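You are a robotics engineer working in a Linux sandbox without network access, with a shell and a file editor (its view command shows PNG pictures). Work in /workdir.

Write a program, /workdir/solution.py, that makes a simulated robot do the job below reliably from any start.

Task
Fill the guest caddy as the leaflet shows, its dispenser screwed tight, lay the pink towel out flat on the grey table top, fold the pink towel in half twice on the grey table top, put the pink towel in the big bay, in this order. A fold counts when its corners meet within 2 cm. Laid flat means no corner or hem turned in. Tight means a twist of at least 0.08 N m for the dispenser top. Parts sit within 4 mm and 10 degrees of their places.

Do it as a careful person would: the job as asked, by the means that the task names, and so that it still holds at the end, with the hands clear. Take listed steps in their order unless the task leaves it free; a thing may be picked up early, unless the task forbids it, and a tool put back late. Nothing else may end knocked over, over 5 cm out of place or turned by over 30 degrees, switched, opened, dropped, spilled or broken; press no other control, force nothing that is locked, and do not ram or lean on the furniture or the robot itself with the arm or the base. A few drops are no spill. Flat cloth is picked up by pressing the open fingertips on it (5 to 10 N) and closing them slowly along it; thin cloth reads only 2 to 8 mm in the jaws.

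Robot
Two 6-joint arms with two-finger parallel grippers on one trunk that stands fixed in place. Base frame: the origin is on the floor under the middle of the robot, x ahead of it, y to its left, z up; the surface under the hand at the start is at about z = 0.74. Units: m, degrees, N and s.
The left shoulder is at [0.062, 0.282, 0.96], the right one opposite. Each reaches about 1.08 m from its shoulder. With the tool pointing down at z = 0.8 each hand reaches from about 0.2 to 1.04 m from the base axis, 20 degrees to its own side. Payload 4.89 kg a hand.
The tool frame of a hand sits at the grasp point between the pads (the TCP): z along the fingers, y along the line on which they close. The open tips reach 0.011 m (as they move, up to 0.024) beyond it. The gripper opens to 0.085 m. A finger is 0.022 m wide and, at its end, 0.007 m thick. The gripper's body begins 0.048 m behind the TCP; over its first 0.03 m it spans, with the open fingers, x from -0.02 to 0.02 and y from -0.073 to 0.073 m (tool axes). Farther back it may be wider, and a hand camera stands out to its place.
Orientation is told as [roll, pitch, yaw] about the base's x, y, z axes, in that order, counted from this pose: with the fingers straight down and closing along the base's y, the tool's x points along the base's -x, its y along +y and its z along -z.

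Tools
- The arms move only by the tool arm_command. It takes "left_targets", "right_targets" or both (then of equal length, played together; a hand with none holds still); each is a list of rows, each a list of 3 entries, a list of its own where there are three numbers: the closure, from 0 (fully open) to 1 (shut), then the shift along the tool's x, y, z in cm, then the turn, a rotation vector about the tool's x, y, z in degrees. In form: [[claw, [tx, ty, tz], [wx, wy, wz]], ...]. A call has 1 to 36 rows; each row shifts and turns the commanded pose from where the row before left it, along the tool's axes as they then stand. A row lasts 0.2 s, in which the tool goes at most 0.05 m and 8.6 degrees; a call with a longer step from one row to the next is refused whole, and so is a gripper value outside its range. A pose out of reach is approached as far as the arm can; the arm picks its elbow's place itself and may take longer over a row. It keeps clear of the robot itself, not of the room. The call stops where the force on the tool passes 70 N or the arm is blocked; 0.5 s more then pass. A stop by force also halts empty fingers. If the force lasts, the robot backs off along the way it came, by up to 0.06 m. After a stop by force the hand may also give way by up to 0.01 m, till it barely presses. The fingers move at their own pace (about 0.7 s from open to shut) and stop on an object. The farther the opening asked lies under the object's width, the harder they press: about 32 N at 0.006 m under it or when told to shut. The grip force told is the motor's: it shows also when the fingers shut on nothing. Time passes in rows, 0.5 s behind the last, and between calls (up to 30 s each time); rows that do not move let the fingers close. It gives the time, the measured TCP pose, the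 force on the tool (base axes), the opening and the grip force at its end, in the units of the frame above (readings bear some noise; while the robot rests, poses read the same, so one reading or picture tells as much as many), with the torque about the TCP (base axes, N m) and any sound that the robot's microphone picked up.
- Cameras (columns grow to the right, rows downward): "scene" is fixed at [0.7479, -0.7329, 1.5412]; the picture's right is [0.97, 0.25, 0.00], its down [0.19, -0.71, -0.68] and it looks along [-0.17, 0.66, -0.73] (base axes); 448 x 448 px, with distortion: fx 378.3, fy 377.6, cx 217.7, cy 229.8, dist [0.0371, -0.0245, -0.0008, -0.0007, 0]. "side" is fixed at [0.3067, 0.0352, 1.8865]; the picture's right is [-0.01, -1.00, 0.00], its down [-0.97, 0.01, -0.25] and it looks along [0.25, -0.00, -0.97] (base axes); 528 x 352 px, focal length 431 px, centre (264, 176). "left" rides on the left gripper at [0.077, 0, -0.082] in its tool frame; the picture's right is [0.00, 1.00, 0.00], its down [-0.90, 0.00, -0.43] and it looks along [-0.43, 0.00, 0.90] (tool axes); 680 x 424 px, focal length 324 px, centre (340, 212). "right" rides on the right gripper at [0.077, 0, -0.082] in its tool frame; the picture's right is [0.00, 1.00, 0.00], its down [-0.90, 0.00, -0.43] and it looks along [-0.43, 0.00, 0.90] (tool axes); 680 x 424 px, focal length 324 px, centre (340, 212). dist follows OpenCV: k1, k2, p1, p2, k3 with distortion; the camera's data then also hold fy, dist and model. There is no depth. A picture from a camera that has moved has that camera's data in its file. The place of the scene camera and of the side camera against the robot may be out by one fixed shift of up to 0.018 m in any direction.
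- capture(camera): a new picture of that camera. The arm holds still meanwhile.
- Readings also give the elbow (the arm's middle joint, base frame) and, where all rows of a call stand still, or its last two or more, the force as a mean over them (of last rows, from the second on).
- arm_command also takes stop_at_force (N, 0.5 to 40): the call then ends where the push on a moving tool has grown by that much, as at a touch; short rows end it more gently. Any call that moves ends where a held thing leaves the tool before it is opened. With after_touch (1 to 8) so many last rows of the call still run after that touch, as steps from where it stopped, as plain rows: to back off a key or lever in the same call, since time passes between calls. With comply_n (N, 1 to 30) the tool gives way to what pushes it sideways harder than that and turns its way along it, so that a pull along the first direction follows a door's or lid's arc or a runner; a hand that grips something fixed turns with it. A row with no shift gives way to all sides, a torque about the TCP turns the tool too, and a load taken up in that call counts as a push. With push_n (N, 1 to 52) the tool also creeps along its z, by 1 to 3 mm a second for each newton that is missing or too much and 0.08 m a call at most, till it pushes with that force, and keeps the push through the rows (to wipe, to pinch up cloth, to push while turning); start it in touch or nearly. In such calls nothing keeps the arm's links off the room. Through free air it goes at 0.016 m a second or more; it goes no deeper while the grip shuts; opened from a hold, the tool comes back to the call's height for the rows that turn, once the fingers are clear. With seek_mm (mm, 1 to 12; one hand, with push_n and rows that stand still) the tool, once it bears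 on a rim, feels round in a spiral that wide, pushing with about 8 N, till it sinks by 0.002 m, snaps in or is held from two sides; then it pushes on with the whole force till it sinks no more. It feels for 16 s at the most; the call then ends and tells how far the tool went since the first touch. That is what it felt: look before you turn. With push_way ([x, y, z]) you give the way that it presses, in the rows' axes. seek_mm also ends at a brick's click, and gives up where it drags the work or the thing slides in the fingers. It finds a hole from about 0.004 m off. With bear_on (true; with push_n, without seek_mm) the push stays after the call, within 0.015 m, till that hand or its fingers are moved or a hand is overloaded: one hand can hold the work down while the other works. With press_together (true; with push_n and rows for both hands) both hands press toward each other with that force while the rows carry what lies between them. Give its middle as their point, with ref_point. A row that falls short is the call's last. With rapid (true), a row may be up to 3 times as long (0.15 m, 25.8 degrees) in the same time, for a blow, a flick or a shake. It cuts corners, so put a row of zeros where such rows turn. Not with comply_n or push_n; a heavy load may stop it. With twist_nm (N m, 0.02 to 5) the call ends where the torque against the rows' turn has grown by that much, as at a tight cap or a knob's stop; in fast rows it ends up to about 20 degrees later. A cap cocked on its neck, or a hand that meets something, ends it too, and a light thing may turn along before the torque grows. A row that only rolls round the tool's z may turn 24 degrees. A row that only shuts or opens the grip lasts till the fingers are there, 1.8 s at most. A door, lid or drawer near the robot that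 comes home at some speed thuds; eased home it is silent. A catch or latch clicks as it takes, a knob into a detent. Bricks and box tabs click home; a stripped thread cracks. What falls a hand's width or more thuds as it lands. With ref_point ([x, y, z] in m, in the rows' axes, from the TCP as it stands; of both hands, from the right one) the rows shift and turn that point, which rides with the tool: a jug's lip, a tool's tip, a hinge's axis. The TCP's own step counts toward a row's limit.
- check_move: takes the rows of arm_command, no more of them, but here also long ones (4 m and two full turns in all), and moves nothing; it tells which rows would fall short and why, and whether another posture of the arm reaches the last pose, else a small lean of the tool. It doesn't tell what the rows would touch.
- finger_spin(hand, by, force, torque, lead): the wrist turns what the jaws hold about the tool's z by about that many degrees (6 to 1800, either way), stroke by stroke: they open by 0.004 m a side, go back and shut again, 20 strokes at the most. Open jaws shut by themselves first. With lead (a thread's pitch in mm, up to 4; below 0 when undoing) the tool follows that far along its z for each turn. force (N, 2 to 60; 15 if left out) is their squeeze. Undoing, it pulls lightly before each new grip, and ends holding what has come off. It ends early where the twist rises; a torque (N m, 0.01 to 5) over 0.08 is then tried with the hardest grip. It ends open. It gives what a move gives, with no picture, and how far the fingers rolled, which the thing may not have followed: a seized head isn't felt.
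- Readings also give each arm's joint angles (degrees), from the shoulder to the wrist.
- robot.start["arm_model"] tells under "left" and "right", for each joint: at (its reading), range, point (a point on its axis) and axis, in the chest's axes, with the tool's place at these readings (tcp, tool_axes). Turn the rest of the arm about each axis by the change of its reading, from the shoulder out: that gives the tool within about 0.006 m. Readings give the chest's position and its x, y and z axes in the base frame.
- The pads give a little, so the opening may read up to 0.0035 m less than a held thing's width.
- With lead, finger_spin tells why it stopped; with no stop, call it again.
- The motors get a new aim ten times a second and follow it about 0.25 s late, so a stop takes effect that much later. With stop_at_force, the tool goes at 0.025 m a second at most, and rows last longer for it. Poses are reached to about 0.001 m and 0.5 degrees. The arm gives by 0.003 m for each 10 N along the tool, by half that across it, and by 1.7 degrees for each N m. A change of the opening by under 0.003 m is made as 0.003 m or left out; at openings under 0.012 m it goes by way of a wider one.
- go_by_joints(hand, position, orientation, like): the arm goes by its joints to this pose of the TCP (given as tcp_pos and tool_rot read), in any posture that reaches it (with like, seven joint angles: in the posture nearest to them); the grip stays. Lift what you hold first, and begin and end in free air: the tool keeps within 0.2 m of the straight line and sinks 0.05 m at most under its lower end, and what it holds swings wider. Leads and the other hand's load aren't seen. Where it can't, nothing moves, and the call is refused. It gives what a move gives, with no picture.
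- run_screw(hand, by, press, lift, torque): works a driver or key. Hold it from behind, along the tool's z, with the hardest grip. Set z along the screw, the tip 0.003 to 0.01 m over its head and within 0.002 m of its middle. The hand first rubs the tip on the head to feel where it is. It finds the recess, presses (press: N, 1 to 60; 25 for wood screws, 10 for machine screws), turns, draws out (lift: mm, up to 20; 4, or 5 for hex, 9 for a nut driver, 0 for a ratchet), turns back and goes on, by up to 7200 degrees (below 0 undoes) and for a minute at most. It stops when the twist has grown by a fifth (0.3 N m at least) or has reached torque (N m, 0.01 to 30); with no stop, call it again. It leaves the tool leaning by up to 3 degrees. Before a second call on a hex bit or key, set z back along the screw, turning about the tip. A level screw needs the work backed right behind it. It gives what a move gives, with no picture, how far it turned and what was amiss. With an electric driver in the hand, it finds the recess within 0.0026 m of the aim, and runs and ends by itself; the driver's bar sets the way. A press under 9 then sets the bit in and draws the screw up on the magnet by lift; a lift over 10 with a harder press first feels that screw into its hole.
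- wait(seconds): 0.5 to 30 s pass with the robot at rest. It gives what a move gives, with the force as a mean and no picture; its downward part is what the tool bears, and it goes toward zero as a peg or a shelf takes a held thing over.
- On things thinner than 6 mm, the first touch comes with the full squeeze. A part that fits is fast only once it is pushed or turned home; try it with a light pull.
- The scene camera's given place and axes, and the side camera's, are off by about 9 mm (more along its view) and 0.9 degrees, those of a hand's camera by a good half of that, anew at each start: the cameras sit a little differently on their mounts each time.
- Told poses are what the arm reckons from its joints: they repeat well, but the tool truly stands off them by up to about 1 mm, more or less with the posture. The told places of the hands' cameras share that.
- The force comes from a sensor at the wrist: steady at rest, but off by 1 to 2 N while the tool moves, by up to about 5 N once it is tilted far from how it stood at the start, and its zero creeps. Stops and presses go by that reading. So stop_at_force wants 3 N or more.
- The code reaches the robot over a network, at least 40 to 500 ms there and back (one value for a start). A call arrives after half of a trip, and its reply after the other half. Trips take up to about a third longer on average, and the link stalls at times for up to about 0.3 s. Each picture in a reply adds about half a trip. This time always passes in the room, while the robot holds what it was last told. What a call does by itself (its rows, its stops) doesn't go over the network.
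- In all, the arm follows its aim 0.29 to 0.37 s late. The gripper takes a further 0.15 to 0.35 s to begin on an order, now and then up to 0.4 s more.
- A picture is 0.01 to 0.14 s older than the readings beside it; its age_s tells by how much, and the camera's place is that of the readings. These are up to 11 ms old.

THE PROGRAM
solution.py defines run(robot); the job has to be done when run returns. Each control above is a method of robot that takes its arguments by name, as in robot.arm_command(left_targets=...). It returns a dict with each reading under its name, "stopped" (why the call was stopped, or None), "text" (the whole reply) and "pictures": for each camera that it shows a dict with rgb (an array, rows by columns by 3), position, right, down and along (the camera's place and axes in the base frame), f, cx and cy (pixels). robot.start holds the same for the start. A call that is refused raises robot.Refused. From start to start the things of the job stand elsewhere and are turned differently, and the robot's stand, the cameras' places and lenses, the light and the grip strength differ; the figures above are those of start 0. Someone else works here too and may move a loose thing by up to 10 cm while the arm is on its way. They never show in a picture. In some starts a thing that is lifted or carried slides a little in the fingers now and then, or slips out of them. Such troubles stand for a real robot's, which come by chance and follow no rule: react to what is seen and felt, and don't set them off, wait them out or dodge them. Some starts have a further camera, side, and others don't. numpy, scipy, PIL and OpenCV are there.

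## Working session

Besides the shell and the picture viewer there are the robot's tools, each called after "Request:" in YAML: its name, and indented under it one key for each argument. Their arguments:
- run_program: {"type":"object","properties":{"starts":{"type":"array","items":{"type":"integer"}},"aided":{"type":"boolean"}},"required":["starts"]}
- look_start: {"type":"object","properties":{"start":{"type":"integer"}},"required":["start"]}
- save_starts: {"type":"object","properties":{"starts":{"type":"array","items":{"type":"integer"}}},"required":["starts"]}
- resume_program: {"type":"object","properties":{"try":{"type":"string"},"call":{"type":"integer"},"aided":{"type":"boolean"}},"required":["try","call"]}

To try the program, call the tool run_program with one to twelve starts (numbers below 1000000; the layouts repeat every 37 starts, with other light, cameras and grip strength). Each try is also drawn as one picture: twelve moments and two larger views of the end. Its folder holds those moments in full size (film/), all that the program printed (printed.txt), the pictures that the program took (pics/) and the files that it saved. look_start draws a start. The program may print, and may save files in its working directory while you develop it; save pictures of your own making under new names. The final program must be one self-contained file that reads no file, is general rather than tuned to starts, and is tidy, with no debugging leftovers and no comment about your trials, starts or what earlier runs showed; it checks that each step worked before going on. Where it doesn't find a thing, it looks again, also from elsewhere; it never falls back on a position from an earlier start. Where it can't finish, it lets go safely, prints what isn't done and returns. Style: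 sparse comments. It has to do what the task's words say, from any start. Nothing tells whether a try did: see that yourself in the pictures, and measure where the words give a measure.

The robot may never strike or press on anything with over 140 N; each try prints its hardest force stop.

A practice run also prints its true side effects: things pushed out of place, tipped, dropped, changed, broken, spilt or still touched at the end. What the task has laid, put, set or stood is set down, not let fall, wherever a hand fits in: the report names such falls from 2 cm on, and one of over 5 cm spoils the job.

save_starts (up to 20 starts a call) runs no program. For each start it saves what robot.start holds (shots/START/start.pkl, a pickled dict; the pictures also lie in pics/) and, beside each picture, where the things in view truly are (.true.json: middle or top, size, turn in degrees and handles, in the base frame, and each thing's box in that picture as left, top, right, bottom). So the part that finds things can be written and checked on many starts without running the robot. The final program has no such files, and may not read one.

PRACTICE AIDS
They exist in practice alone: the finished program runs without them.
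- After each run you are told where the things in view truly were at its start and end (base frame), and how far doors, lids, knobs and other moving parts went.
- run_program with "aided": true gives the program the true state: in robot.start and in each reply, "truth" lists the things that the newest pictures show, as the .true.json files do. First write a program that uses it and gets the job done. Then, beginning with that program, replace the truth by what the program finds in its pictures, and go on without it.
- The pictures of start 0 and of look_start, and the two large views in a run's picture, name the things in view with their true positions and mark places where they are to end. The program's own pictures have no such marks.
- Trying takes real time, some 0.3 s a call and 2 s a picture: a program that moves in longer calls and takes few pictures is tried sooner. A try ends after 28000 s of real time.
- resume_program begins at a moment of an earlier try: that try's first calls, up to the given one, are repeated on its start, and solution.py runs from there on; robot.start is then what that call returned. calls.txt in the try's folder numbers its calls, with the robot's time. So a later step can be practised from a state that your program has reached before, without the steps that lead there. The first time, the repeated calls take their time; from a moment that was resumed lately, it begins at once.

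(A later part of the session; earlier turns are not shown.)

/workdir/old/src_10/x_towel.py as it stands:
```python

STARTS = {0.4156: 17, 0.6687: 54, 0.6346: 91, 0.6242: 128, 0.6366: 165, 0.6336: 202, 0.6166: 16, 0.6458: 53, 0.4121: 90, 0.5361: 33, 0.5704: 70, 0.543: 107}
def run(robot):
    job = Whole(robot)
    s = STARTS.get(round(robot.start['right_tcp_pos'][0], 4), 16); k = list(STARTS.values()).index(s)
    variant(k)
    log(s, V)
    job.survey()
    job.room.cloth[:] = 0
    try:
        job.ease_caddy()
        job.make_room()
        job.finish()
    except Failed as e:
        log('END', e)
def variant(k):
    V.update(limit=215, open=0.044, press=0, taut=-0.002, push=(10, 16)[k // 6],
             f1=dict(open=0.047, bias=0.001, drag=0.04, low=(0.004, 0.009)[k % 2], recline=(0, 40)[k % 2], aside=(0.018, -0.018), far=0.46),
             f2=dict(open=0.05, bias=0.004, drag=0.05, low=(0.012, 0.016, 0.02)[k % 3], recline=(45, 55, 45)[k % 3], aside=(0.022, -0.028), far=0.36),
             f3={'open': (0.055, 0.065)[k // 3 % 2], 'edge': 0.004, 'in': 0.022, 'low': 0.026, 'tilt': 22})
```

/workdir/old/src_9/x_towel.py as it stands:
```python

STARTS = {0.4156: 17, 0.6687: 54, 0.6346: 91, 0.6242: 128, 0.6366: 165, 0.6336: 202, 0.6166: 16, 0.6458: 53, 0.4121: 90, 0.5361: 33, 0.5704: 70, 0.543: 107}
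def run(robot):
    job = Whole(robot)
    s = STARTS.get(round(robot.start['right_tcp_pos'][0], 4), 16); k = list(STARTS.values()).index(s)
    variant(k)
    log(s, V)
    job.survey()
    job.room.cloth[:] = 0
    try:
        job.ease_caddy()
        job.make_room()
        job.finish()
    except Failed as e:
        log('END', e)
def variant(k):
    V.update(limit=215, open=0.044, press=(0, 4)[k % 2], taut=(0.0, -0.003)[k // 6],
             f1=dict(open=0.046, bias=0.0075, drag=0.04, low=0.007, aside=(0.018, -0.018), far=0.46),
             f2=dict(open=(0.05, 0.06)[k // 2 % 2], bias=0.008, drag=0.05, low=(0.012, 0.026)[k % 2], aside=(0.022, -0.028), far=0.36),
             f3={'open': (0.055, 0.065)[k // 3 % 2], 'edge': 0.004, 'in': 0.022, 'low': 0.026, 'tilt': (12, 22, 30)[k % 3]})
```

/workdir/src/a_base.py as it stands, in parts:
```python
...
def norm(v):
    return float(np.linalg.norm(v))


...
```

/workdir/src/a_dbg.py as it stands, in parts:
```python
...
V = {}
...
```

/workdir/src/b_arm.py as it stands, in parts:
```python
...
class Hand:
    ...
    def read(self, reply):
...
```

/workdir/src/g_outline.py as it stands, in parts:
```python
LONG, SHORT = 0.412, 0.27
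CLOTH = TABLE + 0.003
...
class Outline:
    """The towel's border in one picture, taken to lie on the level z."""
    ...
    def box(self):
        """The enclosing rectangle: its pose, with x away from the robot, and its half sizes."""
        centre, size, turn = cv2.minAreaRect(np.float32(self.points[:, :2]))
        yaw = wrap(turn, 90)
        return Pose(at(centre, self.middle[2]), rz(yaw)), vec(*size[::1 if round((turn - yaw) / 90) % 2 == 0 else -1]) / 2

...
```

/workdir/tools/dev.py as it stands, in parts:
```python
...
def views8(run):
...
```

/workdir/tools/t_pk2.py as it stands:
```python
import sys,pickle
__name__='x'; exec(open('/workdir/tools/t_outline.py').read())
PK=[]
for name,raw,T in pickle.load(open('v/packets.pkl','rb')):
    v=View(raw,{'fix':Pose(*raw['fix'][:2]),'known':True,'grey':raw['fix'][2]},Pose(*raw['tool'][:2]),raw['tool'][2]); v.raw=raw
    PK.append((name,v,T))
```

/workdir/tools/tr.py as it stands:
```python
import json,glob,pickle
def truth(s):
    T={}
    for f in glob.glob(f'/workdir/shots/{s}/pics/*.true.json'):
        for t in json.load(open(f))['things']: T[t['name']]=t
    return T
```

View /workdir/v/m.png

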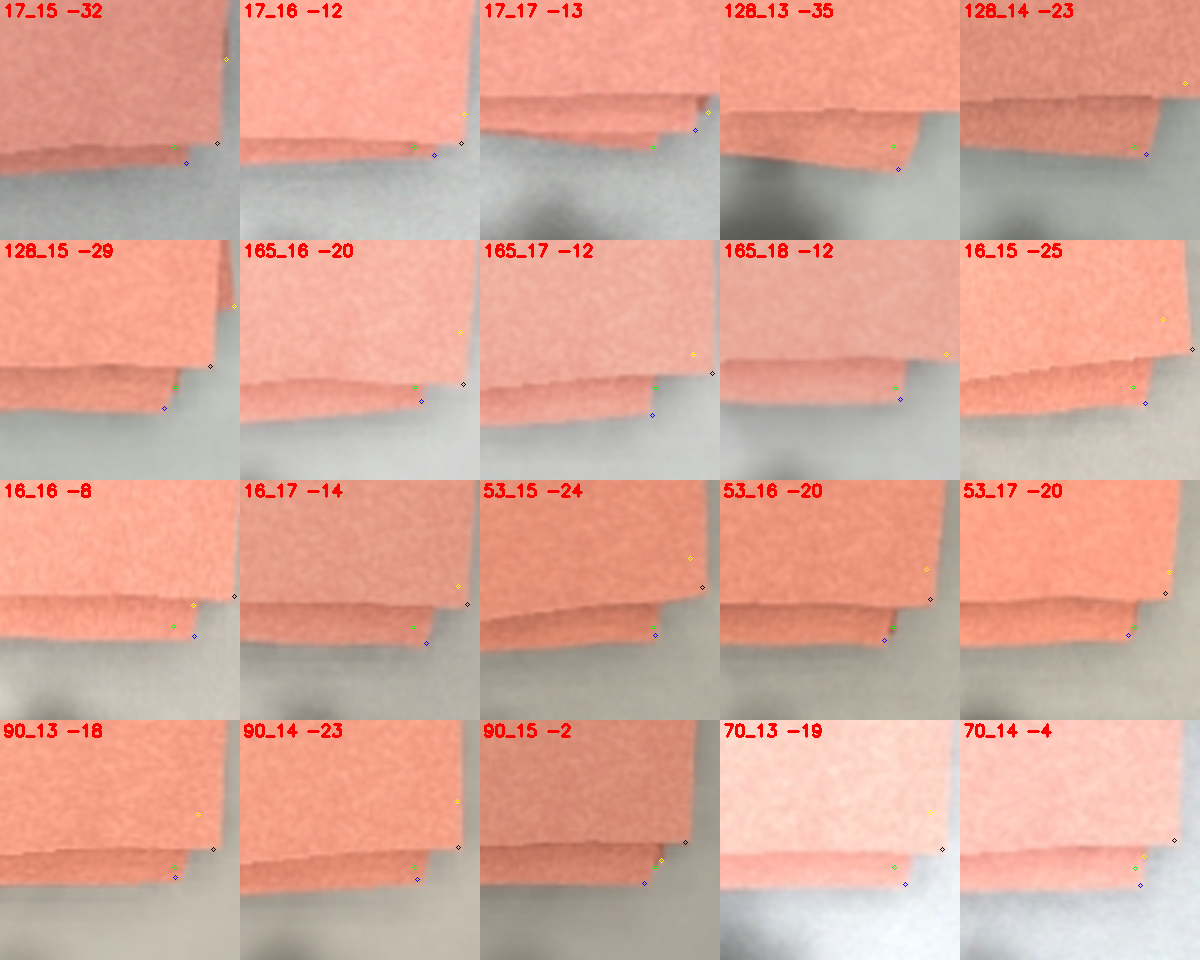

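```bash
cd /workdir; tail -8 old/src_10/x_towel.py; grep -n "press" old/src_10/h_towel.py | head -5; ls runs | grep 008; cut -c1-190 runs/008_start0/log.txt | grep -v " pic "| head -120
```

```text
        job.finish()
    except Failed as e:
        log('END', e)
def variant(k):
    V.update(limit=215, open=0.044, press=0, taut=-0.002, push=(10, 16)[k // 6],
             f1=dict(open=0.047, bias=0.001, drag=0.04, low=(0.004, 0.009)[k % 2], recline=(0, 40)[k % 2], aside=(0.018, -0.018), far=0.46),
             f2=dict(open=0.05, bias=0.004, drag=0.05, low=(0.012, 0.016, 0.02)[k % 3], recline=(45, 55, 45)[k % 3], aside=(0.022, -0.028), far=0.36),
             f3={'open': (0.055, 0.065)[k // 3 % 2], 'edge': 0.004, 'in': 0.022, 'low': 0.026, 'tilt': 22})
121:        press = {1: 7, 2: V['push'], 4: 10}[max(b.layers for b in bites.values())]
124:        stop = stop or self.body.play({h: [(None,)] * 6 for h in bites}, push_n=press)
127:                                       for h, b in bites.items()}, push_n=press)
152:    def release(self, hands, press=0, cramped=False):
163:            shares = np.r_[0, 0, 0, 0, np.linspace(0, 1, 9), 1, 1] if press else (0.25, 0.5, 0.75, 1, 1, 1)
008_start0
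008_start1
008_start12
008_start15
008_start28
008_start34
   0 y0 None stopped in row 18 (right hand): the force on the tool passed its limit at 74 N (the readings are from after the stop) (hand on the other arm); the commanded pose is now the meas
left_tcp_pos: [0.505, -0.0595, 0.9509]
left_tool_rot: [-8.4, -0.2, -0.4]
left_ft_force: [0.1, 0.9, -0.4]
left_torque: [-0.07, 0.02, 0.0]
left_finger_gap: 0.0432
left_finger_force: 0.1
left_joint angles: [32.7, 22.2, 0.0, 93.6, 120.6, 83.0, 32.5]
left_elbow: [0.1921, 0.327, 1.353]
right_t
   0 y90 None None [0.0,0.098,0.0] [-0.8,26.6,-0.5] [0.9,-26.8,0.7] 
   0 yroll None None [0.0,0.082,0.001] [-1.1,5.7,0.4] [-0.6,-5.0,-1.3] 
   0 x0 None None [0.146,0.0,-0.001] [6.4,-0.1,-2.2] [-6.8,-0.4,2.0] 
   0 xroll None None [0.089,0.002,-0.001] [20.0,3.1,-2.7] [-21.3,-3.0,2.0] 
   0 near 0.760 0 0.350 right hand would fall short: row 8, 9, 10, 11, 12, 13, 14, 15, 16, 17, 18, 19, 20, 21, 22, 23, 24, 25, 26 (row 8: the arm would meet the robot's body; short by 0.005 
   0 near 0.760 15 0.280 right hand would fall short: row 15, 16, 17, 18, 19, 20, 21, 22, 23, 24, 25, 26 (row 15: the arm would meet the robot's body; short by 0.011 m and 0.0 degrees; no cl
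   0 near 0.950 0 0.190 right hand would fall short: row 16, 17, 18, 19, 20, 21, 22, 23, 24, 25, 26 (row 16: the arm would meet the robot's body; short by 0.004 m and 0.0 degrees; no clear p
   0 near 1.200 0 0.190 right hand would fall short: row 22, 23, 24, 25, 26 (row 22: the arm can't take that pose from this posture; short by 0.004 m and 0.0 degrees; no clear posture reache
  56 survey [0.495,0.181,0.74] 0.140 0.833 [0.495,-0.45,0.74] 0.734 [0.778,-0.055,0.74] [[-5.4, 2.9, -8.8], [4.6, 1.3, -6.9]]
  56 search lid 0.737 err [ 0.5  0.5 -1.2] tilt 1/0
  56 search soap 0.826 err [ 1.3 -1.3  2.8] tilt 1/0
  56 search jar 0.783 err [-0.1  0.7  1.5] tilt 0/0
  56 search holder 0.673 err [ 0.6 -1.4 -3.5] tilt 2/0
  56 search bottle 0.651 err [-1.3 -2.1  2.1] tilt 1/0
  56 search pump 0.561 err [ 2.1 -3.2  2.9] tilt 102/103
  64 refit bottle 1 0.697 err [-0.8 -0.8  1.8] tilt 2/0
  64 plan bottle right 0.080 w 0.050 0.066 yaw -2 lean 0 goal tilt 0
  67 refit bottle 2 0.510 err [-0.6 -1.1  0.7] tilt 2/0
  71 down r off [ 1.5 -0.1  0.2] yaw -3 F [0.1,-0.3,0.3] gap 66.0 
  73 shut r [0.684,-0.377,0.804] yaw -3 F [0.1,-0.2,0.4] gap 49.9 
  74 lifted r [0.683,-0.377,0.828] yaw -3 F [0.2,-0.2,-2.4] gap 49.9 
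  78 in hand bottle 0.479 [-0.85,0.079,0.969] [-0.3,-1.5,0.1] err [ 0.6  0.2 -0.1] tilt 2/2
  82 put bottle r off [ 0.1 -0.  -0.8] yaw 0 F [0.1,-0.3,1.0] gap 49.9 stopped in row 5 (right hand): the force on the tool changed by as much as was asked; the commanded pose now lies on th
  88 refit bottle 1 0.722 err [0.2 0.4 0.6] tilt 0/0
  88 plan bottle left 0.025 w 0.050 0.066 yaw 1 lean 0 goal tilt 0
  91 refit bottle 2 0.623 err [0.1 0.3 0.3] tilt 0/0
  95 down l off [0.2 0.  0.2] yaw 0 F [-0.2,0.3,0.2] gap 66.5 
  97 shut l [0.494,0.122,0.809] yaw 0 F [0.2,0.0,0.1] gap 49.9 
  98 lifted l [0.494,0.122,0.834] yaw 0 F [-0.5,0.0,-1.9] gap 49.9 
 101 in hand bottle 0.520 [0.25,-0.067,0.255] [0.0,0.1,-0.0] err [-0.8  0.  -0.5] tilt 0/0
 101 caddy [0.36,-0.096] 0.117 0.782 err [-0.1  0.8 -0.4] tilt 0/0
 104 put bottle l off [ 0.1 -0.2 -0.2] yaw -0 F [-0.2,0.1,-1.4] gap 49.9 stopped in row 6 (left hand): the force on the tool changed by as much as was asked; the commanded pose now lies on t
 109 caddy [-0.379,-0.312] 0.085 0.795 err [-0.5  0.5 -0.4] tilt 0/0
 109 refit bottle 1 0.715 err [0.2 0.6 0.5] tilt 0/0
 109 confirm bottle [0.699,0.281,-0.001] 0.352 0.169 {'name': 'square dispenser bottle', 'centre': [0.589, 0.277, 0.791], 'size': [0.05, 0.05, 0.091], 'yaw': 0.0, 'tilt': 0, 'foot_top_z': [0
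 111 refit pump 1 0.343 err [ 0.8 -2.9  2.5] tilt 102/103
 111 plan pump right 4.070 w 0.032 0.048 yaw 41 lean 0 goal tilt 103
 115 refit pump 2 0.296 err [ 0.7 -2.2  2.1] tilt 101/103
 115 FAILED pump it is no longer there
 119 refit pump 1 0.382 err [-0.4 -2.6  2.7] tilt 103/103
 119 plan pump right 4.080 w 0.032 0.048 yaw 42 lean 0 goal tilt 103
 122 refit pump 2 0.296 err [-0.5 -2.5  2.7] tilt 102/103
 122 FAILED pump it is no longer there
 127 refit pump 1 0.383 err [-0.5 -2.6  3.1] tilt 103/103
 127 plan pump right 4.085 w 0.032 0.048 yaw 42 lean 0 goal tilt 103
 130 refit pump 2 0.304 err [ 0.8 -1.8  2. ] tilt 102/103
 133 down r off [0.6 0.1 0. ] yaw 42 F [-0.4,-0.3,0.5] gap 48.5 
 135 shut r [0.448,-0.336,0.779] yaw 42 F [-0.1,-0.1,0.7] gap 31.9 
 136 lifted r [0.448,-0.336,0.803] yaw 42 F [-0.1,-0.2,-0.7] gap 31.9 
 140 in hand pump 0.609 [1.608,-0.074,1.133] [-0.1,-0.6,-0.1] err [ 0.  -1.7  0.7] tilt 102/104
 143 put pump r off [0.3 0.3 2.4] yaw 89 F [0.0,-0.1,0.2] gap 31.9 stopped in row 5 (right hand): the force on the tool changed by as much as was asked; the commanded pose now lies on the ro
 150 refit pump 1 0.635 err [-1.  -0.3  1.3] tilt 102/103
 150 plan pump left 3.974 w 0.032 0.048 yaw 91 lean 48 goal tilt 0
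 155 refit pump 2 0.585 err [ 0.1 -0.4 -0.2] tilt 101/103
 158 down l off [ 0.1 -0.6  0.7] yaw 90 F [-1.4,1.2,0.1] gap 48.5 
 160 shut l [0.466,0.158,0.778] yaw 90 F [-1.2,1.1,0.0] gap 31.9 
 161 lifted l [0.465,0.159,0.802] yaw 90 F [-1.1,0.9,-1.2] gap 31.9 
 166 in hand pump 0.571 [0.339,-0.108,0.915] [0.2,0.2,-0.2] err [ 0.8  1.2 -0.9] tilt 0/2
 166 caddy [0.0,0.0] 0.085 0.000 err [-0.5  0.5 -0.4] tilt 0/0
 166 refit bottle 1 0.484 err [-0.2  0.8  0.5] tilt 0/0
 173 put pump l off [-0.7 -0.2  0.4] yaw 0 F [-1.8,-0.9,-2.6] gap 31.7 stopped in row 22 (left hand): the force on the tool changed by as much as was asked; the commanded pose now lies on th
 179 refit pump 1 0.550 err [ 0.3  1.3 -0.5] tilt 1/0
 188 regrip l off [-0.5  0.  -0.5] yaw 91 F [-0.4,-0.3,0.3] gap 31.7 
 190 twist l [0.59,0.278,0.856] yaw 31 F [-1.0,1.3,2.9] gap 31.7 
 190     [-0.13,-0.11,0.01] [0.7,19.3,112.8,132.2,89.6,31.6] time_s: 189.8
left_tcp_pos: [0.5898, 0.2777, 0.8559]
left_tool_rot: [-0.3, 0.2, 30.9]
left_ft_force: [-1.0, 1.3, 2.9]
left_torque: [-0.13, -0.11, 0.01]
left_finger_gap: 0.0317
left_finger_force: 32.0

 192 twist l [0.59,0.278,0.855] yaw -29 F [-0.3,-0.1,5.4] gap 31.7 
 192     [-0.02,0.06,0.03] [0.7,19.5,112.6,131.8,89.6,-28.4] 
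 194 twist l [0.589,0.277,0.855] yaw -89 F [-1.1,-0.4,3.9] gap 31.7 
 194     [0.03,0.14,0.02] [0.9,19.5,112.7,131.9,89.8,-88.2] 
 196 twist l [0.589,0.278,0.854] yaw -149 F [-1.4,1.6,3.2] gap 31.7 
 196     [0.09,-0.07,0.02] [0.8,19.5,112.7,131.9,89.9,-148.3] 
 203 refit pump 1 0.562 err [-1.7  1.   2. ] tilt 1/0
 211 regrip l off [ 0.4  0.4 -0.2] yaw 30 F [-0.4,0.4,0.1] gap 31.7 
 213 twist l [0.59,0.278,0.857] yaw -29 F [-0.3,-2.2,4.7] gap 31.7 
 213     [-0.03,0.01,0.01] [0.8,19.2,113.0,132.6,89.9,-28.5] time_s: 213.2
left_tcp_pos: [0.5895, 0.2779, 0.8567]
left_tool_rot: [0.1, -0.4, -29.3]
left_ft_force: [-0.3, -2.2, 4.7]
left_torque: [-0.03, 0.01, 0.01]
left_finger_gap: 0.0317
left_finger_force: 32.2
 215 twist l [0.589,0.278,0.856] yaw -90 F [-1.9,-0.6,5.4] gap 31.7 
 215     [0.03,-0.12,0.02] [0.8,19.3,112.9,132.3,89.9,-88.8] 
 217 twist l [0.589,0.278,0.856] yaw -150 F [-2.3,-0.6,3.8] gap 31.7 
 217     [-0.01,0.0,0.02] [0.8,19.3,112.9,132.3,89.9,-148.9] 
 225 refit pump 1 0.493 err [-0.7 -0.2  2.7] tilt 0/0
 233 regrip l off [ 0.3 -0.4  0.2] yaw 29 F [-0.4,0.3,0.0] gap 31.7 
 235 twist l [0.589,0.278,0.857] yaw -31 F [-1.6,2.0,5.3] gap 31.7 
 235     [-0.16,0.0,0.03] [0.8,19.3,112.6,131.8,89.8,-29.9] time_s: 235.3
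left_tcp_pos: [0.5894, 0.2775, 0.8568]
left_tool_rot: [-0.2, 0.1, -30.7]
left_ft_force: [-1.6, 2.0, 5.3]
left_torque: [-0.16, 0.0, 0.03]
left_finger_gap: 0.0317
left_finger_force: 32.0
l
 237 twist l [0.589,0.278,0.856] yaw -91 F [0.2,0.8,2.6] gap 31.7 
 237     [-0.03,0.09,0.02] [0.9,19.4,112.6,131.8,90.0,-89.9] 
 239 twist l [0.589,0.278,0.856] yaw -151 F [-1.3,1.3,3.1] gap 31.7 
 239     [0.11,0.02,0.01] [1.0,19.5,112.7,132.1,90.2,-149.8] 
 248 caddy [0.115,-0.073] 0.118 0.789 err [-0.4  0.4 -0.4] tilt 0/0
 248 refit pump 1 0.552 err [-1.9  1.5  4.5] tilt 0/0
 248 confirm pump [-1.013,-0.352,0.427] 0.226 -150.532 {'name': 'dispenser top', 'centre': [0.583, 0.272, 0.818], 'size': [0.032, 0.048, 0.105], 'yaw': -52.0, 'tilt': 0, 'foot_top_z': [0.766
```

View /workdir/start0/pics/000_side.png

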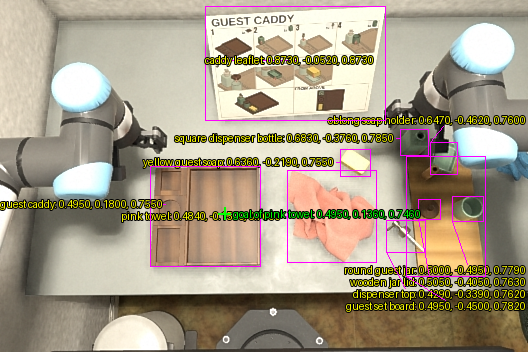

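```bash
cd /workdir; grep -v " pic \|^left_\|^right_\|^$\|twist\|   \[" runs/008_start0/log.txt | awk '$1>248' | cut -c1-130 | grep "plan\|put\|FAIL\|confirm\|in hand"; for s in 12 15; do echo == $s;  grep "plan\|put \|FAIL\|seek\|down\|shut" runs/008_start$s/log.txt | cut -c1-105 | head -42; tail -3 runs/008_start$s/printed.txt; done
```

```text
 251 plan jar right 0.053 w 0.054 0.070 yaw -1 lean 0 goal tilt 0
 264 in hand jar 0.636 [-0.214,-0.199,-0.627] [0.1,-0.5,0.0] err [0.6 0.3 0.7] tilt 1/1
 267 put jar r off [-0.1 -0.3  1.1] yaw -0 F [-0.3,0.0,1.3] gap 53.3 stopped in row 5 (right hand): the force on the tool changed 
 274 plan jar left 0.046 w 0.054 0.070 yaw 0 lean 0 goal tilt 0
 286 in hand jar 0.646 [-0.136,-0.036,0.13] [-0.0,0.3,-0.0] err [-0.6  0.6  1. ] tilt 0/1
 290 put jar l off [0.  0.2 1. ] yaw -0 F [-1.1,0.4,0.0] gap 53.3 stopped in row 6 (left hand): the force on the tool changed by a
 294 confirm jar [0.362,0.669,1.899] 1.105 0.125 {'name': 'round guest jar', 'centre': [0.509, 0.277, 0.776], 'size': [0.054, 0.05
 296 plan lid right 0.086 w 0.015 0.031 yaw 1 lean 1 goal tilt 0
 308 in hand lid 0.398 [-0.027,-0.169,-0.495] [-0.0,-0.4,-0.0] err [ 0.3 -0.4 -0.5] tilt 0/2
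 312 put lid r off [ 0.9 -0.2 -0.3] yaw -0 F [0.1,-0.7,1.0] gap 15.6 stopped in row 5 (right hand): the force on the tool changed 
 319 plan lid left 0.013 w 0.015 0.031 yaw 0 lean 0 goal tilt 0
 330 in hand lid 0.656 [-0.061,-0.238,0.469] [-0.0,1.8,-0.0] err [-0.1  0.3 -0.2] tilt 2/0
 333 put lid l off [ 0.3 -0.5  0.1] yaw 0 F [-0.7,0.7,0.2] gap 15.6 stopped in row 6 (left hand): the force on the tool changed by
 338 confirm lid [-0.233,-0.526,0.113] 0.253 0.122 {'name': 'wooden jar lid', 'centre': [0.51, 0.277, 0.813], 'size': [0.054, 0.05
 341 plan holder right 0.813 w 0.056 0.072 yaw -24 lean 3 goal tilt 0
 354 in hand holder 0.553 [0.081,-0.083,-0.246] [-0.0,0.9,0.2] err [ 0.5 -0.1  0. ] tilt 1/1
 357 put holder r off [-0.2 -0.7  0.8] yaw 0 F [0.1,-0.2,0.7] gap 55.9 stopped in row 5 (right hand): the force on the tool change
 364 plan holder left 0.577 w 0.056 0.072 yaw 0 lean 1 goal tilt 0
 375 in hand holder 0.548 [-0.4,-0.213,0.834] [0.0,-0.7,0.0] err [-0.3  0.4 -0.6] tilt 1/1
 378 put holder l off [-0.3  0.5  0.8] yaw -0 F [-0.2,0.2,-0.1] gap 55.9 stopped in row 6 (left hand): the force on the tool chang
 383 confirm holder [-1.761,0.059,0.849] 0.216 179.651 {'name': 'oblong soap holder', 'centre': [0.417, 0.277, 0.757], 'size': [0.
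 386 plan soap right 0.456 w 0.043 0.059 yaw 54 lean 1 goal tilt 0
 399 in hand soap 0.680 [-0.843,-0.0,1.246] [-0.1,2.3,0.1] err [0.6 0.3 2. ] tilt 3/2
 402 put soap r off [ 0.  -0.4  3.2] yaw 0 F [0.3,-0.3,0.1] gap 43.2 stopped in row 4 (right hand): the force on the tool changed 
 409 plan soap left 1.342 w 0.043 0.059 yaw 0 lean 0 goal tilt 0
 420 in hand soap 0.689 [1.075,-0.321,-0.253] [-0.0,-1.6,-0.2] err [-1.1 -0.   0.4] tilt 2/2
 424 put soap l off [0.2 0.5 2.5] yaw -1 F [-0.7,0.1,1.3] gap 43.2 stopped in row 9 (left hand): the force on the tool changed by 
 428 confirm soap [0.6,0.5,3.1] 0.361 -0.959 {'name': 'yellow guest soap', 'centre': [0.418, 0.278, 0.765], 'size': [0.043, 0.071,
== 12
  21 plan bottle right 0.131 w 0.050 0.066 yaw -11 lean 1 goal tilt 0
  28 down r off [-0.4  0.1 -1. ] yaw -10 F [-0.2,-0.1,0.4] gap 65.9 
  30 shut r [0.276,-0.205,0.802] yaw -10 F [-0.2,-0.1,0.7] gap 49.9 
  38 put bottle r off [-0.3  0.3 -0.5] yaw -0 F [-0.4,0.2,-1.1] gap 49.9 stopped in row 5 (right hand): t
  46 plan bottle left 0.037 w 0.050 0.066 yaw 0 lean 0 goal tilt 0
  53 down l off [ 0.4 -0.1 -0.9] yaw -0 F [-0.3,0.0,0.9] gap 66.6 
  55 shut l [0.392,0.173,0.809] yaw -0 F [-0.1,0.1,0.6] gap 49.9 
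  63 put bottle l off [ 0.  -0.3  0.9] yaw -0 F [0.5,0.6,0.7] gap 49.9 stopped in row 6 (left hand): the 
  71 FAILED pump no way to take it
  76 FAILED pump no way to take it
  80 FAILED pump no way to take it
  85 plan pump right 6.951 w 0.032 0.041 yaw -64 lean 12 goal tilt 103
  93 down r off [-0.4  0.1 -0. ] yaw -64 F [-0.3,0.0,0.9] gap 41.3 
  95 shut r [0.524,-0.318,0.783] yaw -64 F [-0.6,0.3,0.8] gap 31.7 
 103 put pump r off [ 0.2 -0.4  5.4] yaw -90 F [0.4,0.7,1.1] gap 31.7 stopped in row 4 (right hand): the 
 110 plan pump left 5.008 w 0.032 0.048 yaw 90 lean 48 goal tilt 0
 119 down l off [-0.8 -0.7 -0.6] yaw 89 F [-0.4,-0.1,-1.3] gap 48.3 
 120 shut l [0.362,0.209,0.782] yaw 89 F [-0.5,-0.6,-1.1] gap 31.7 
 130 put pump l off [-0.1  0.  54.4] yaw 45 F [0.2,2.1,1.1] gap 31.7 stopped in row 7 (left hand): the fo
 139 seek l off [35.8 35.8 41.1] yaw 44 F [-0.4,1.8,4.5] gap 31.4 
 225 plan jar right 0.065 w 0.054 0.070 yaw 1 lean 0 goal tilt 0
 232 down r off [-0.1 -0.4 -0.2] yaw 0 F [-0.5,-0.2,0.3] gap 70.1 
 234 shut r [0.406,-0.447,0.799] yaw 0 F [-0.3,-0.3,0.5] gap 52.8 
 243 put jar r off [-0.1  0.6  1.9] yaw -1 F [-0.6,-0.4,0.7] gap 52.8 stopped in row 5 (right hand): the 
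 250 plan jar left 0.019 w 0.054 0.070 yaw -16 lean 0 goal tilt 0
 257 down l off [0.1 0.7 0.7] yaw -15 F [0.0,0.2,-0.1] gap 70.4 
 259 shut l [0.392,0.173,0.797] yaw -15 F [-0.5,0.1,2.2] gap 54.1 
 266 put jar l off [ 0.7 -0.2  1.3] yaw -15 F [-0.1,-0.4,0.1] gap 54.1 stopped in row 6 (left hand): the 
 274 plan lid right 0.054 w 0.015 0.031 yaw 0 lean 0 goal tilt 0
 281 down r off [-0.2  0.2 -0.1] yaw 0 F [0.9,0.0,0.5] gap 30.4 
 282 shut r [0.377,-0.368,0.79] yaw 0 F [0.1,-0.2,0.7] gap 15.7 
 291 put lid r off [ 0.4  0.1 -0. ] yaw -1 F [0.0,-0.3,0.2] gap 15.7 stopped in row 5 (right hand): the f
 299 plan lid left 0.013 w 0.015 0.031 yaw -16 lean 0 goal tilt 0
 305 down l off [-0.5 -0.  -0.2] yaw -16 F [0.0,0.4,0.4] gap 30.7 
 306 shut l [0.393,0.174,0.788] yaw -16 F [0.4,0.0,0.7] gap 15.7 
 314 put lid l off [ 1.3 -0.1  1.4] yaw -15 F [-0.4,-1.0,0.2] gap 15.7 stopped in row 6 (left hand): the 
 322 plan holder right 0.723 w 0.056 0.072 yaw -58 lean 12 goal tilt 0
 329 down r off [ 0.3 -1.1 -0.4] yaw -58 F [1.3,-0.4,0.7] gap 72.0 
 332 shut r [0.304,-0.522,0.775] yaw -58 F [1.0,-0.6,0.9] gap 56.0 
 340 put holder r off [ 0.3 -0.3  3.3] yaw -0 F [0.2,0.7,0.2] gap 56.0 stopped in row 5 (right hand): the
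 348 plan holder left 1.029 w 0.056 0.072 yaw 0 lean 0 goal tilt 0
 354 down l off [-0.  -0.2 -0.3] yaw 0 F [0.3,-0.2,1.0] gap 71.0 
pump: no way to take it
pump: no way to take it
pump: no way to take it
== 15
  19 plan bottle right 3.957 w 0.050 0.066 yaw 52 lean 5 goal tilt 90
  26 down r off [ 0.3  0.  -0.3] yaw 51 F [-0.9,0.2,1.0] gap 66.3 
  28 shut r [0.783,-0.251,0.77] yaw 51 F [-0.8,0.2,0.7] gap 51.3 
  37 put bottle r off [0.1 0.2 1.5] yaw 90 F [-0.2,-0.3,-1.2] gap 50.7 stopped in row 5 (right hand): the
  44 plan bottle left 2.526 w 0.050 0.066 yaw -90 lean 38 goal tilt 0
  53 down l off [-0.1 -0.  -0.5] yaw -91 F [-1.3,2.6,0.7] gap 66.3 
  55 shut l [0.565,0.188,0.776] yaw -91 F [-1.3,2.5,0.7] gap 56.7 
  55 FAILED bottle the grip missed
  63 plan bottle left 5.798 w 0.050 0.066 yaw -91 lean 38 goal tilt 0
  72 down l off [-0.1 -0.2  0.4] yaw -91 F [-1.4,2.3,0.9] gap 66.3 
  74 shut l [0.566,0.188,0.776] yaw -91 F [-1.5,2.2,2.5] gap 56.1 
  74 FAILED bottle the grip missed
  82 plan bottle left 8.947 w 0.050 0.066 yaw -90 lean 38 goal tilt 0
  91 down l off [ 0.  -0.4 -0. ] yaw -91 F [-1.3,2.5,0.7] gap 66.3 
  93 shut l [0.566,0.208,0.782] yaw -91 F [-1.2,2.4,0.8] gap 50.1 
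 102 put bottle l off [ 0.1 -0.  -0.6] yaw 0 F [0.4,0.3,-0.2] gap 50.1 stopped in row 5 (left hand): the 
 107 plan bottle left 0.733 w 0.050 0.066 yaw -91 lean 0 goal tilt 0
 116 down l off [-0.1 -0.2  0.3] yaw -91 F [-0.1,-0.1,-0.2] gap 66.3 
 118 shut l [0.594,0.172,0.809] yaw -91 F [0.0,0.1,-0.0] gap 50.1 
 126 put bottle l off [ 0.2 -0.1 -0.1] yaw -0 F [0.4,0.3,-1.4] gap 50.1 stopped in row 6 (left hand): the
 135 plan pump right 3.912 w 0.032 0.048 yaw 28 lean 4 goal tilt 103
 141 down r off [-0.1 -0.5  0.2] yaw 28 F [-0.1,-0.4,0.9] gap 48.0 
 143 shut r [0.559,-0.265,0.772] yaw 28 F [-0.2,-0.3,1.0] gap 31.5 
 151 put pump r off [-0.1 -0.5  1. ] yaw 89 F [-0.7,-0.8,1.3] gap 31.5 stopped in row 5 (right hand): the
 159 plan pump left 4.049 w 0.032 0.048 yaw 91 lean 48 goal tilt 0
 168 down l off [-0.1 -0.9 -0.5] yaw 91 F [-1.3,3.1,0.6] gap 48.0 
 170 shut l [0.564,0.206,0.779] yaw 91 F [-1.3,3.1,0.7] gap 31.5 
 182 put pump l off [ 1.2 -0.4  5.9] yaw 0 F [0.0,1.9,-0.5] gap 31.5 stopped in row 20 (left hand): the f
 186 seek l off [14.7 -0.4  5.2] yaw 1 F [-2.1,1.8,5.3] gap 31.5 stopped in row 1 (left hand): it sank an
 264 plan jar right 0.040 w 0.054 0.070 yaw 1 lean 0 goal tilt 0
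 270 down r off [ 0.3 -0.4 -0.3] yaw 0 F [-0.1,-0.4,-0.1] gap 69.9 
 272 shut r [0.606,-0.436,0.798] yaw 0 F [-0.5,-0.6,0.2] gap 53.1 
 281 put jar r off [-0.7 -0.1  0.9] yaw -0 F [0.0,-0.5,0.4] gap 53.1 stopped in row 5 (right hand): the f
 288 plan jar left 0.019 w 0.054 0.070 yaw 0 lean 0 goal tilt 0
 295 down l off [-0.2 -0.4 -1.2] yaw -0 F [0.0,0.2,0.1] gap 70.5 
 297 shut l [0.593,0.171,0.794] yaw -0 F [-0.0,0.1,0.3] gap 53.1 
 304 put jar l off [0.9 0.3 0.5] yaw -0 F [0.0,0.1,0.7] gap 53.1 stopped in row 6 (left hand): the force 
 311 plan lid right 0.047 w 0.015 0.031 yaw 0 lean 0 goal tilt 0
 317 down r off [ 0.3  0.5 -0.5] yaw -1 F [0.3,-0.7,0.8] gap 30.3 
 319 shut r [0.644,-0.331,0.789] yaw -1 F [0.2,-0.6,0.8] gap 15.6 
 327 put lid r off [ 0.3 -0.7 -0.4] yaw -1 F [0.4,-0.7,2.8] gap 15.6 
 334 plan lid left 0.023 w 0.015 0.031 yaw 0 lean 0 goal tilt 0
bottle: the grip missed
bottle: the grip missed
holder: it is no longer there
```

```bash
cd /workdir; cat tools/t_plan.py; cat tools/t_find.py | head -40; cat /tmp/m2.py; cat tools/mock.py; ls shots | wc -l
```

```text
exec(open('/workdir/tools/dev.py').read())
np.set_printoptions(suppress=True,precision=3,linewidth=170)
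class Rob: pass
log=lambda *a: None
for s in S7:
    r=Rob(); r.start=pickle.load(open(f'shots/{s}/start.pkl','rb')); J=Filling(r); room=J.room
    V,T=cal7(s,['over','cal','sur']); VR=[v for v in V if v.cam=='right' and v.tag!='cal']
    room.caddy=Pose(at(T['guest caddy']['centre'],.74)); t=T['guest set board']; room.board=Pose(at(t['centre'],.74),rz(wrap(t['yaw']+90,180)))
    t=T['caddy leaflet']; room.leaflet=Pose(at(t['centre'],.74),rz(t['yaw']+90))@Pose([-.0965,0,0]); room.map_cloth(VR); t0=time.time()
    TRUTH.update(T)
    for n in ('lid', 'soap', 'jar', 'holder', 'bottle', 'pump'): J.search(n,VR,room.board.p,0.34)
    print(s,'search %.1f'%(time.time()-t0),[(n,int(norm(room.parts[n]((SHAPES[n].low+SHAPES[n].high)/2)-T[NAMES[n]]['centre'])*1000)) if n in room.parts else n for n in ORDER])
    class Done(Exception): pass
    out=[]
    def take(hand,name,goals,views):
        t0=time.time(); g=plan_grasp(room,hand,J.rest(J.other(hand)).p,name,goals)
        if not g: out.append(f'{name} NONE'); raise Done
        a=room.parts[name]@g.hold; b=g.goal@g.hold
        out.append('%s%s %.1f y%d/%d l%d/%d w%d%s'%(name[0],hand.side[0].upper(),g.cost,yaw_of(a.R),yaw_of(b.R),angle(a.R[:,2],-UP),angle(b.R[:,2],-UP),g.width*1000,' %.1fs'%(time.time()-t0) if time.time()-t0>0.5 else '')); return g
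    J.take=take; J.sight=lambda n:(J.hand_for(n),[]); J.put=lambda h,n,g,f: room.parts.__setitem__(n,g.goal); J.screw=lambda:None; J.confirm=lambda n:True
    for n in ORDER:
        try:
            for k in range(4):
                if J.advance(n): break
        except (Done,KeyError): room.parts[n]=room.goal(n)
    print('   ',' | '.join(out))
exec(open('/workdir/tools/dev.py').read())
np.set_printoptions(suppress=True,precision=1,linewidth=170)
ims=[]
for s in S7:
    V,T=cal7(s,['over','sur']); V=[v for v in V if v.cam=='right']; tx,ty,_=T['grey table top']['top']
    cells=lattice((tx-0.39,ty-0.62),(tx+0.08,ty+0.05),0.004); t0=time.time()
    for n in SHAPES:
        sh=SHAPES[n]; heat=cv2.GaussianBlur(colour_map(V,sh.colour,cells,0.76 if sh.colour!='green' else 0.775),(0,0),2.5 if n=='pump' else 4)
        seeds=peaks(heat,cells,0.05,0.12,4 if n!='pump' else 6); G=[]
        for p in seeds:
            vs=best_views(V,at(p,0.76),3)
            G+=[(sc,po,vs) for sc,po in guesses(n,p,vs)]
        G.sort(key=lambda g:-g[0]); out=[]
        for k,(sc,po,vs) in enumerate(G[:3]):
            p2=fit(sh,po,vs,(6,4,3,2),(0.01,0.01,0.006,8,8,10))
            c=p2((sh.points.min(0)+sh.points.max(0))/2); e=(c-T[NAMES[n]]['centre'])*1000
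            out.append('%.2f/%.2f %s'%(sc,support(sh,p2,vs),e if norm(e)<40 else 'X'))
            if k==0 and n=='pump': ims.append(draw(vs[0],[(sh,p2)],3,c,55))
        print(s,n,len(seeds),T[NAMES[n]]['tilt'],'%.0f'%math.degrees(math.acos(min(1,G[0][1].R[2,2]))),' | '.join(out))
    print('time',time.time()-t0)
montage(ims,4,'v/a.png')
src=open('/workdir/tools/mock.py').read()
src=src.replace("def keep(*a): pass","""def keep(*a): pass
import traceback
_ap=Body.apart
def ap(self,poses):
    d=_ap(self,poses)
    if d<0.015:
        a,b=(h.balls(poses.get(h,h.pose)) for h in (self.left,self.right))
        D=(np.linalg.norm(a[:,None,:3]-b[:,:3],axis=2)-a[:,3:]-b[:,3]); i=np.unravel_index(D.argmin(),D.shape)
        print('apart %.3f'%d,i,[(poses.get(h,h.pose).p.round(2).tolist(),round(yaw_of(poses.get(h,h.pose).R)),round(angle(poses.get(h,h.pose).R[:,2],-UP))) for h in (self.left,self.right)],[f.name for f in traceback.extract_stack()[-7:-2]])
    return max(d,0.02)
Body.apart=ap
""")
exec(src)
exec(open('/workdir/tools/dev.py').read()); exec(open('/workdir/src/x_towel.py').read())
from tr import truth
class Mock:
    class Refused(Exception): pass
    def __init__(self,s):
        self.start=pickle.load(open(f'shots/{s}/start.pkl','rb')); self.H={k:Hand(k,self.start) for k in('left','right')}; self.t=0; self.polys=[]; self.n=0
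    def reply(self):
        r=dict(self.start); r.update(stopped=None,time_s=self.t,text='')
        for k,h in self.H.items():
            e=Rotation.from_matrix(h.R@DOWN).as_euler('xyz',degrees=True)
            r[k+'_tcp_pos']=h.p.tolist(); r[k+'_tool_rot']=e.tolist(); r[k+'_finger_gap']=max(0.008,0.0852*(1-h.claw))
        return r
    def arm_command(self,left_targets=None,right_targets=None,**o):
        self.n+=1; n=len(left_targets or right_targets); assert 1<=n<=36; self.t+=0.2*n+0.9; bad=set()
        for i in range(n):
            if 'after_touch' in o and i<n-1 and norm(self.H['left'].p-self.H['right'].p)>self.lengths[0]: continue
            for k,rows in(('left',left_targets),('right',right_targets)):
                if not rows: continue
                c,t,w=rows[i]; h=self.H[k]; assert norm(t)<=(15 if 'rapid' in o else 5) and norm(w)<=8.6 and 0<=c<=1
                h.p=h.p+h.R@vec(*t)/100; h.R=h.R@rot(w); h.claw=c
                if not h.reaches(h.pose): bad.add((k,'reach',tuple(h.p.round(2).tolist()),round(yaw_of(h.R))))
                if h.pose(0,0,tip_reach(0.0852*(1-c)))[2]<TABLE+0.002: bad.add((k,'table'))
                cl=h.pose(gripper_cloud(max(0.008,0.0852*(1-c))))
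                for nm,(sh,po) in zip(('walls','board','post','easel')+tuple(room.parts),room.solids()):
                    d=sh.distance(po.inverse()(cl))
                    if self.n>8 and d<0.003 and not(nm=='board' and d>-0.01): bad.add((k,nm,round(float(d),3)))
            for z in(0,-0.12,-0.24):
                d=norm(self.H['left'].pose(0,0,z)-self.H['right'].pose(0,0,z))
                if d<0.14: bad.add(('close',round(d,2)))
        if 'after_touch' in o: self.lengths.pop(0)
        if bad: print('  call',self.n,sorted(bad,key=str)[:3],len(bad))
        return self.reply()
    def poly(self):
        import traceback
        names=[f.name for f in traceback.extract_stack()]
        for n in names[::-1]:
            if n in self.polys:
                p=self.polys[n]; return p.pop(0) if len(p)>1 else p[0]
    def capture(self,camera):
        if camera=='scene': return {}
        h=self.H[camera]; im=np.full((424,680,3),150,np.uint8); cam=h.pose@CAMERA
        q=(np.array([at(p,CLOTH) for p in self.poly()])-cam.p)@cam.R; uv=q[:,:2]/q[:,2:]*323.7+[339.5,211.5]
        cv2.fillPoly(im,[(uv*8).astype(np.int32)],(235,150,130),cv2.LINE_AA,3)
        return {'pictures':{camera:dict(rgb=im,f=323.7,cx=340,cy=212)}}
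def keep(*a): pass
def keep_start(*a): pass
import io,contextlib,traceback
def log(*a):
    if a[0]=='pair': print('   ',*[_f(x) for x in a])
for s,f in eval(sys.argv[1]):
    r=Mock(s); J=Whole(r); T=truth(s); room=J.room; k=f
    variant(k)
    room.caddy=Pose(at(T['guest caddy']['centre'],.74)); t=T['guest set board']; room.board=Pose(at(t['centre'],.74),rz(wrap(t['yaw']+90,180)))
    t=T['caddy leaflet']; room.leaflet=Pose(at(t['centre'],.74),rz(t['yaw']+90))@Pose([-.0965,0,0])
    for h in(J.left,J.right): h.mount['known']=True
    J.ease_caddy(); J.make_room(); room.parts.update({n:room.goal(n) for n in WELL_X}); room.parts.update({n:room.goal(n)@Pose([0,0,0],rz(180)) for n in SEATS}); print('start',s,J.centre.round(3),round(J.near,3),round(J.far,3),np.round(J.free_band(),3)); c=J.centre; st=min(J.far-0.035,c[0]+0.15); P=lambda *a:[c[:2]+p for p in a]
    flat=P((0.135,0.206),(-0.135,0.206),(-0.135,-0.206),(0.135,-0.206)); g=c[0]+0.135-min(J.far-0.05,c[0]+0.115); strip=P((0.135-g,0.206),(-g,0.2),(-g,-0.2),(0.135-g,-0.206))
    r.polys=dict(spread=[P((0.1,0.1),(0.1,-0.02),(-0.05,-0.1),(-0.1,0),(0,0.1)),P((0.135,0.206),(-0.05,0.2),(-0.135,0.1),(-0.135,-0.206),(0.135,-0.206)) if f%2 else P((-0.135,0.206),(0.05,0.2),(0.135,0.1),(0.135,-0.206),(-0.135,-0.206)),flat],
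      trail=[P((0,-0.06),(0.08,0.02),(0.05,0.4),(-0.05,0.4),(-0.08,0.02))],
      take_flap=[[(st-0.07,c[1]-0.08),(st-0.25,c[1]-0.23),(st-0.25,c[1]+0.23),(st-0.07,c[1]+0.08),(st-0.13,c[1])]],
      halve=[[p+(0,0.03) for p in P((0.135,0.105),(-0.135,0.105),(-0.135,-0.105),(0.135,-0.105))],[p+(min(J.far-0.025,max(c[0]+0.11,0.57))-0.11-c[0],0.03) for p in P((0.073,0.108),(-0.073,0.108),(-0.073,-0.108),(0.073,-0.108))]],stow=[P((0.135,0.5),(0,0.5),(0,0.3),(0.135,0.3))])
    r.polys['square']=r.polys['halve'][1:]
    Outline.right_flap_on_top=lambda s: f%3==0
    r.lengths=[0.46,0.35,0.35,0.35,0.35]
    if len(sys.argv)>2: r.polys['spread']=[flat]
    try: J.finish()
    except Failed as e: print('  FAILED',e,[f.name for f in traceback.extract_tb(e.__traceback__)])
    print('  time',r.t,'calls',r.n,len(r.polys))
53
```

```bash
cd /workdir; cat > /tmp/a.py <<'E'
exec(open('/workdir/tools/t_pk2.py').read())
rows=[]
for name,v,T in PK:
    o=Outline(v,CLOTH+0.008); p,h=o.box(); D=np.linalg.norm((T[:,None]-T[None])[...,:2],axis=2)
    rows.append((round(D.max()*1000),round(2000*h[0]),round(2000*h[1]),round(o.share*LONG*SHORT/4/h[0]/h[1]*100),round((T[0,0]-T[1:3,0].max())*1000),name[1:]))
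for k in range(0,len(rows),3): print(*[str(r).ljust(44) for r in sorted(rows)[k:k+3]])
from tq import *
for run in ('023','024','025','026'):
  out=[]
  for s in (17,54,91,128,165,202,16,53,90,33,70,107):
    try: V=views8(f'{run}_start{s}')
    except Exception: continue
    for v in V[8:]:
        t=v.raw['truth'].get('pink towel')
        if not t or v.cam!='right': continue
        T=np.array(t['own_corners']); D=np.sort(np.linalg.norm((T[:,None]-T[None])[...,:2],axis=2),axis=1)
        if D[:,1].max()<0.06 and D[:,2].min()>0.2 and T[:,2].max()<0.78:
            o=Outline(v,CLOTH+0.004); p,h=o.box(); out.append((round(D[:,1].max()*1000),round(2000*h[0]),round(2000*h[1]),round(o.share*LONG*SHORT/4/h[0]/h[1]*100)))
  print(run,sorted(out))
E
python /tmp/a.py
```

```text
(18, 154, 220, 96, -9, '26_70_14')           (19, 146, 217, 95, -7, '26_90_15')           (20, 151, 223, 93, -16, '26_107_16')        
(21, 153, 218, 95, -10, '26_16_16')          (22, 152, 220, 94, -14, '26_17_16')          (23, 152, 216, 96, -20, '25_16_13')         
(23, 153, 220, 96, -23, '23_54_14')          (23, 155, 219, 94, -17, '23_128_15')         (24, 150, 219, 95, -20, '26_16_17')         
(24, 153, 217, 96, -22, '26_90_13')          (25, 154, 217, 96, -23, '25_17_15')          (25, 156, 219, 92, -15, '26_165_18')        
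(26, 155, 218, 93, -23, '23_16_13')          (26, 156, 222, 93, -22, '26_107_15')         (26, 157, 222, 93, -21, '26_165_17')        
(27, 156, 216, 96, -25, '25_54_14')          (27, 158, 219, 95, -24, '24_165_14')         (27, 159, 220, 94, -25, '26_70_13')         
(28, 156, 218, 96, -22, '26_53_17')          (28, 159, 218, 93, -28, '23_17_16')          (28, 160, 219, 94, -24, '26_165_16')        
(29, 155, 220, 96, -28, '25_202_13')         (29, 159, 219, 93, -25, '26_128_14')         (30, 153, 221, 94, -30, '25_165_15')        
(30, 154, 221, 95, -29, '26_107_14')         (30, 157, 217, 95, -25, '26_53_16')          (31, 150, 224, 93, 9, '26_70_15')           
(31, 153, 217, 95, -27, '26_53_15')          (31, 156, 217, 96, -30, '26_16_15')          (32, 153, 220, 94, -28, '26_90_14')         
(33, 152, 222, 93, -13, '26_17_17')          (33, 152, 222, 95, -32, '25_90_15')          (33, 153, 222, 92, -25, '23_91_14')         
(33, 156, 227, 90, -25, '23_165_13')         (33, 159, 220, 92, -19, '24_91_13')          (34, 153, 220, 96, -32, '25_91_14')         
(34, 155, 215, 97, -32, '25_33_14')          (34, 155, 228, 91, -24, '23_202_14')         (34, 159, 217, 92, -31, '24_54_14')         
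(35, 153, 223, 96, -33, '25_107_14')         (35, 162, 219, 90, -31, '24_16_14')          (35, 166, 216, 92, -34, '24_17_15')         
(38, 166, 221, 92, -16, '23_90_14')          (39, 155, 218, 92, -4, '24_53_13')           (40, 154, 222, 93, -37, '26_17_15')         
(40, 165, 219, 93, -19, '23_107_15')         (44, 154, 226, 92, -36, '26_128_15')         (46, 159, 220, 95, -43, '25_70_14')         
(46, 169, 222, 85, -45, '24_90_16')          (46, 172, 217, 88, -46, '24_90_14')          (49, 166, 217, 92, -43, '26_128_13')        
(54, 166, 224, 88, -6, '24_202_13')         
023 [(7, 283, 217, 96), (9, 269, 217, 97), (10, 276, 219, 97), (10, 277, 216, 98), (11, 263, 216, 98), (13, 263, 217, 97), (13, 269, 215, 98), (14, 268, 219, 97), (15, 275, 216, 97), (22, 284, 216, 95)]
024 [(8, 297, 219, 69), (12, 286, 219, 95), (16, 286, 214, 95), (17, 291, 214, 95), (18, 294, 216, 94), (21, 298, 215, 93), (23, 283, 216, 96), (38, 301, 221, 91), (40, 300, 219, 70), (41, 300, 216, 73), (42, 305, 223, 90)]
025 [(6, 285, 218, 96), (8, 289, 217, 95), (10, 283, 218, 97), (11, 283, 217, 97), (12, 284, 218, 96), (12, 285, 217, 95), (13, 283, 219, 95), (13, 287, 215, 96), (15, 286, 217, 96), (15, 286, 217, 96), (16, 284, 219, 96)]
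026 [(8, 283, 218, 97), (9, 285, 215, 96), (11, 286, 221, 95), (12, 283, 219, 96), (12, 286, 218, 95), (14, 287, 219, 95), (15, 287, 219, 95), (16, 286, 217, 96), (16, 286, 218, 95), (17, 287, 219, 95), (18, 283, 221, 95)]
```

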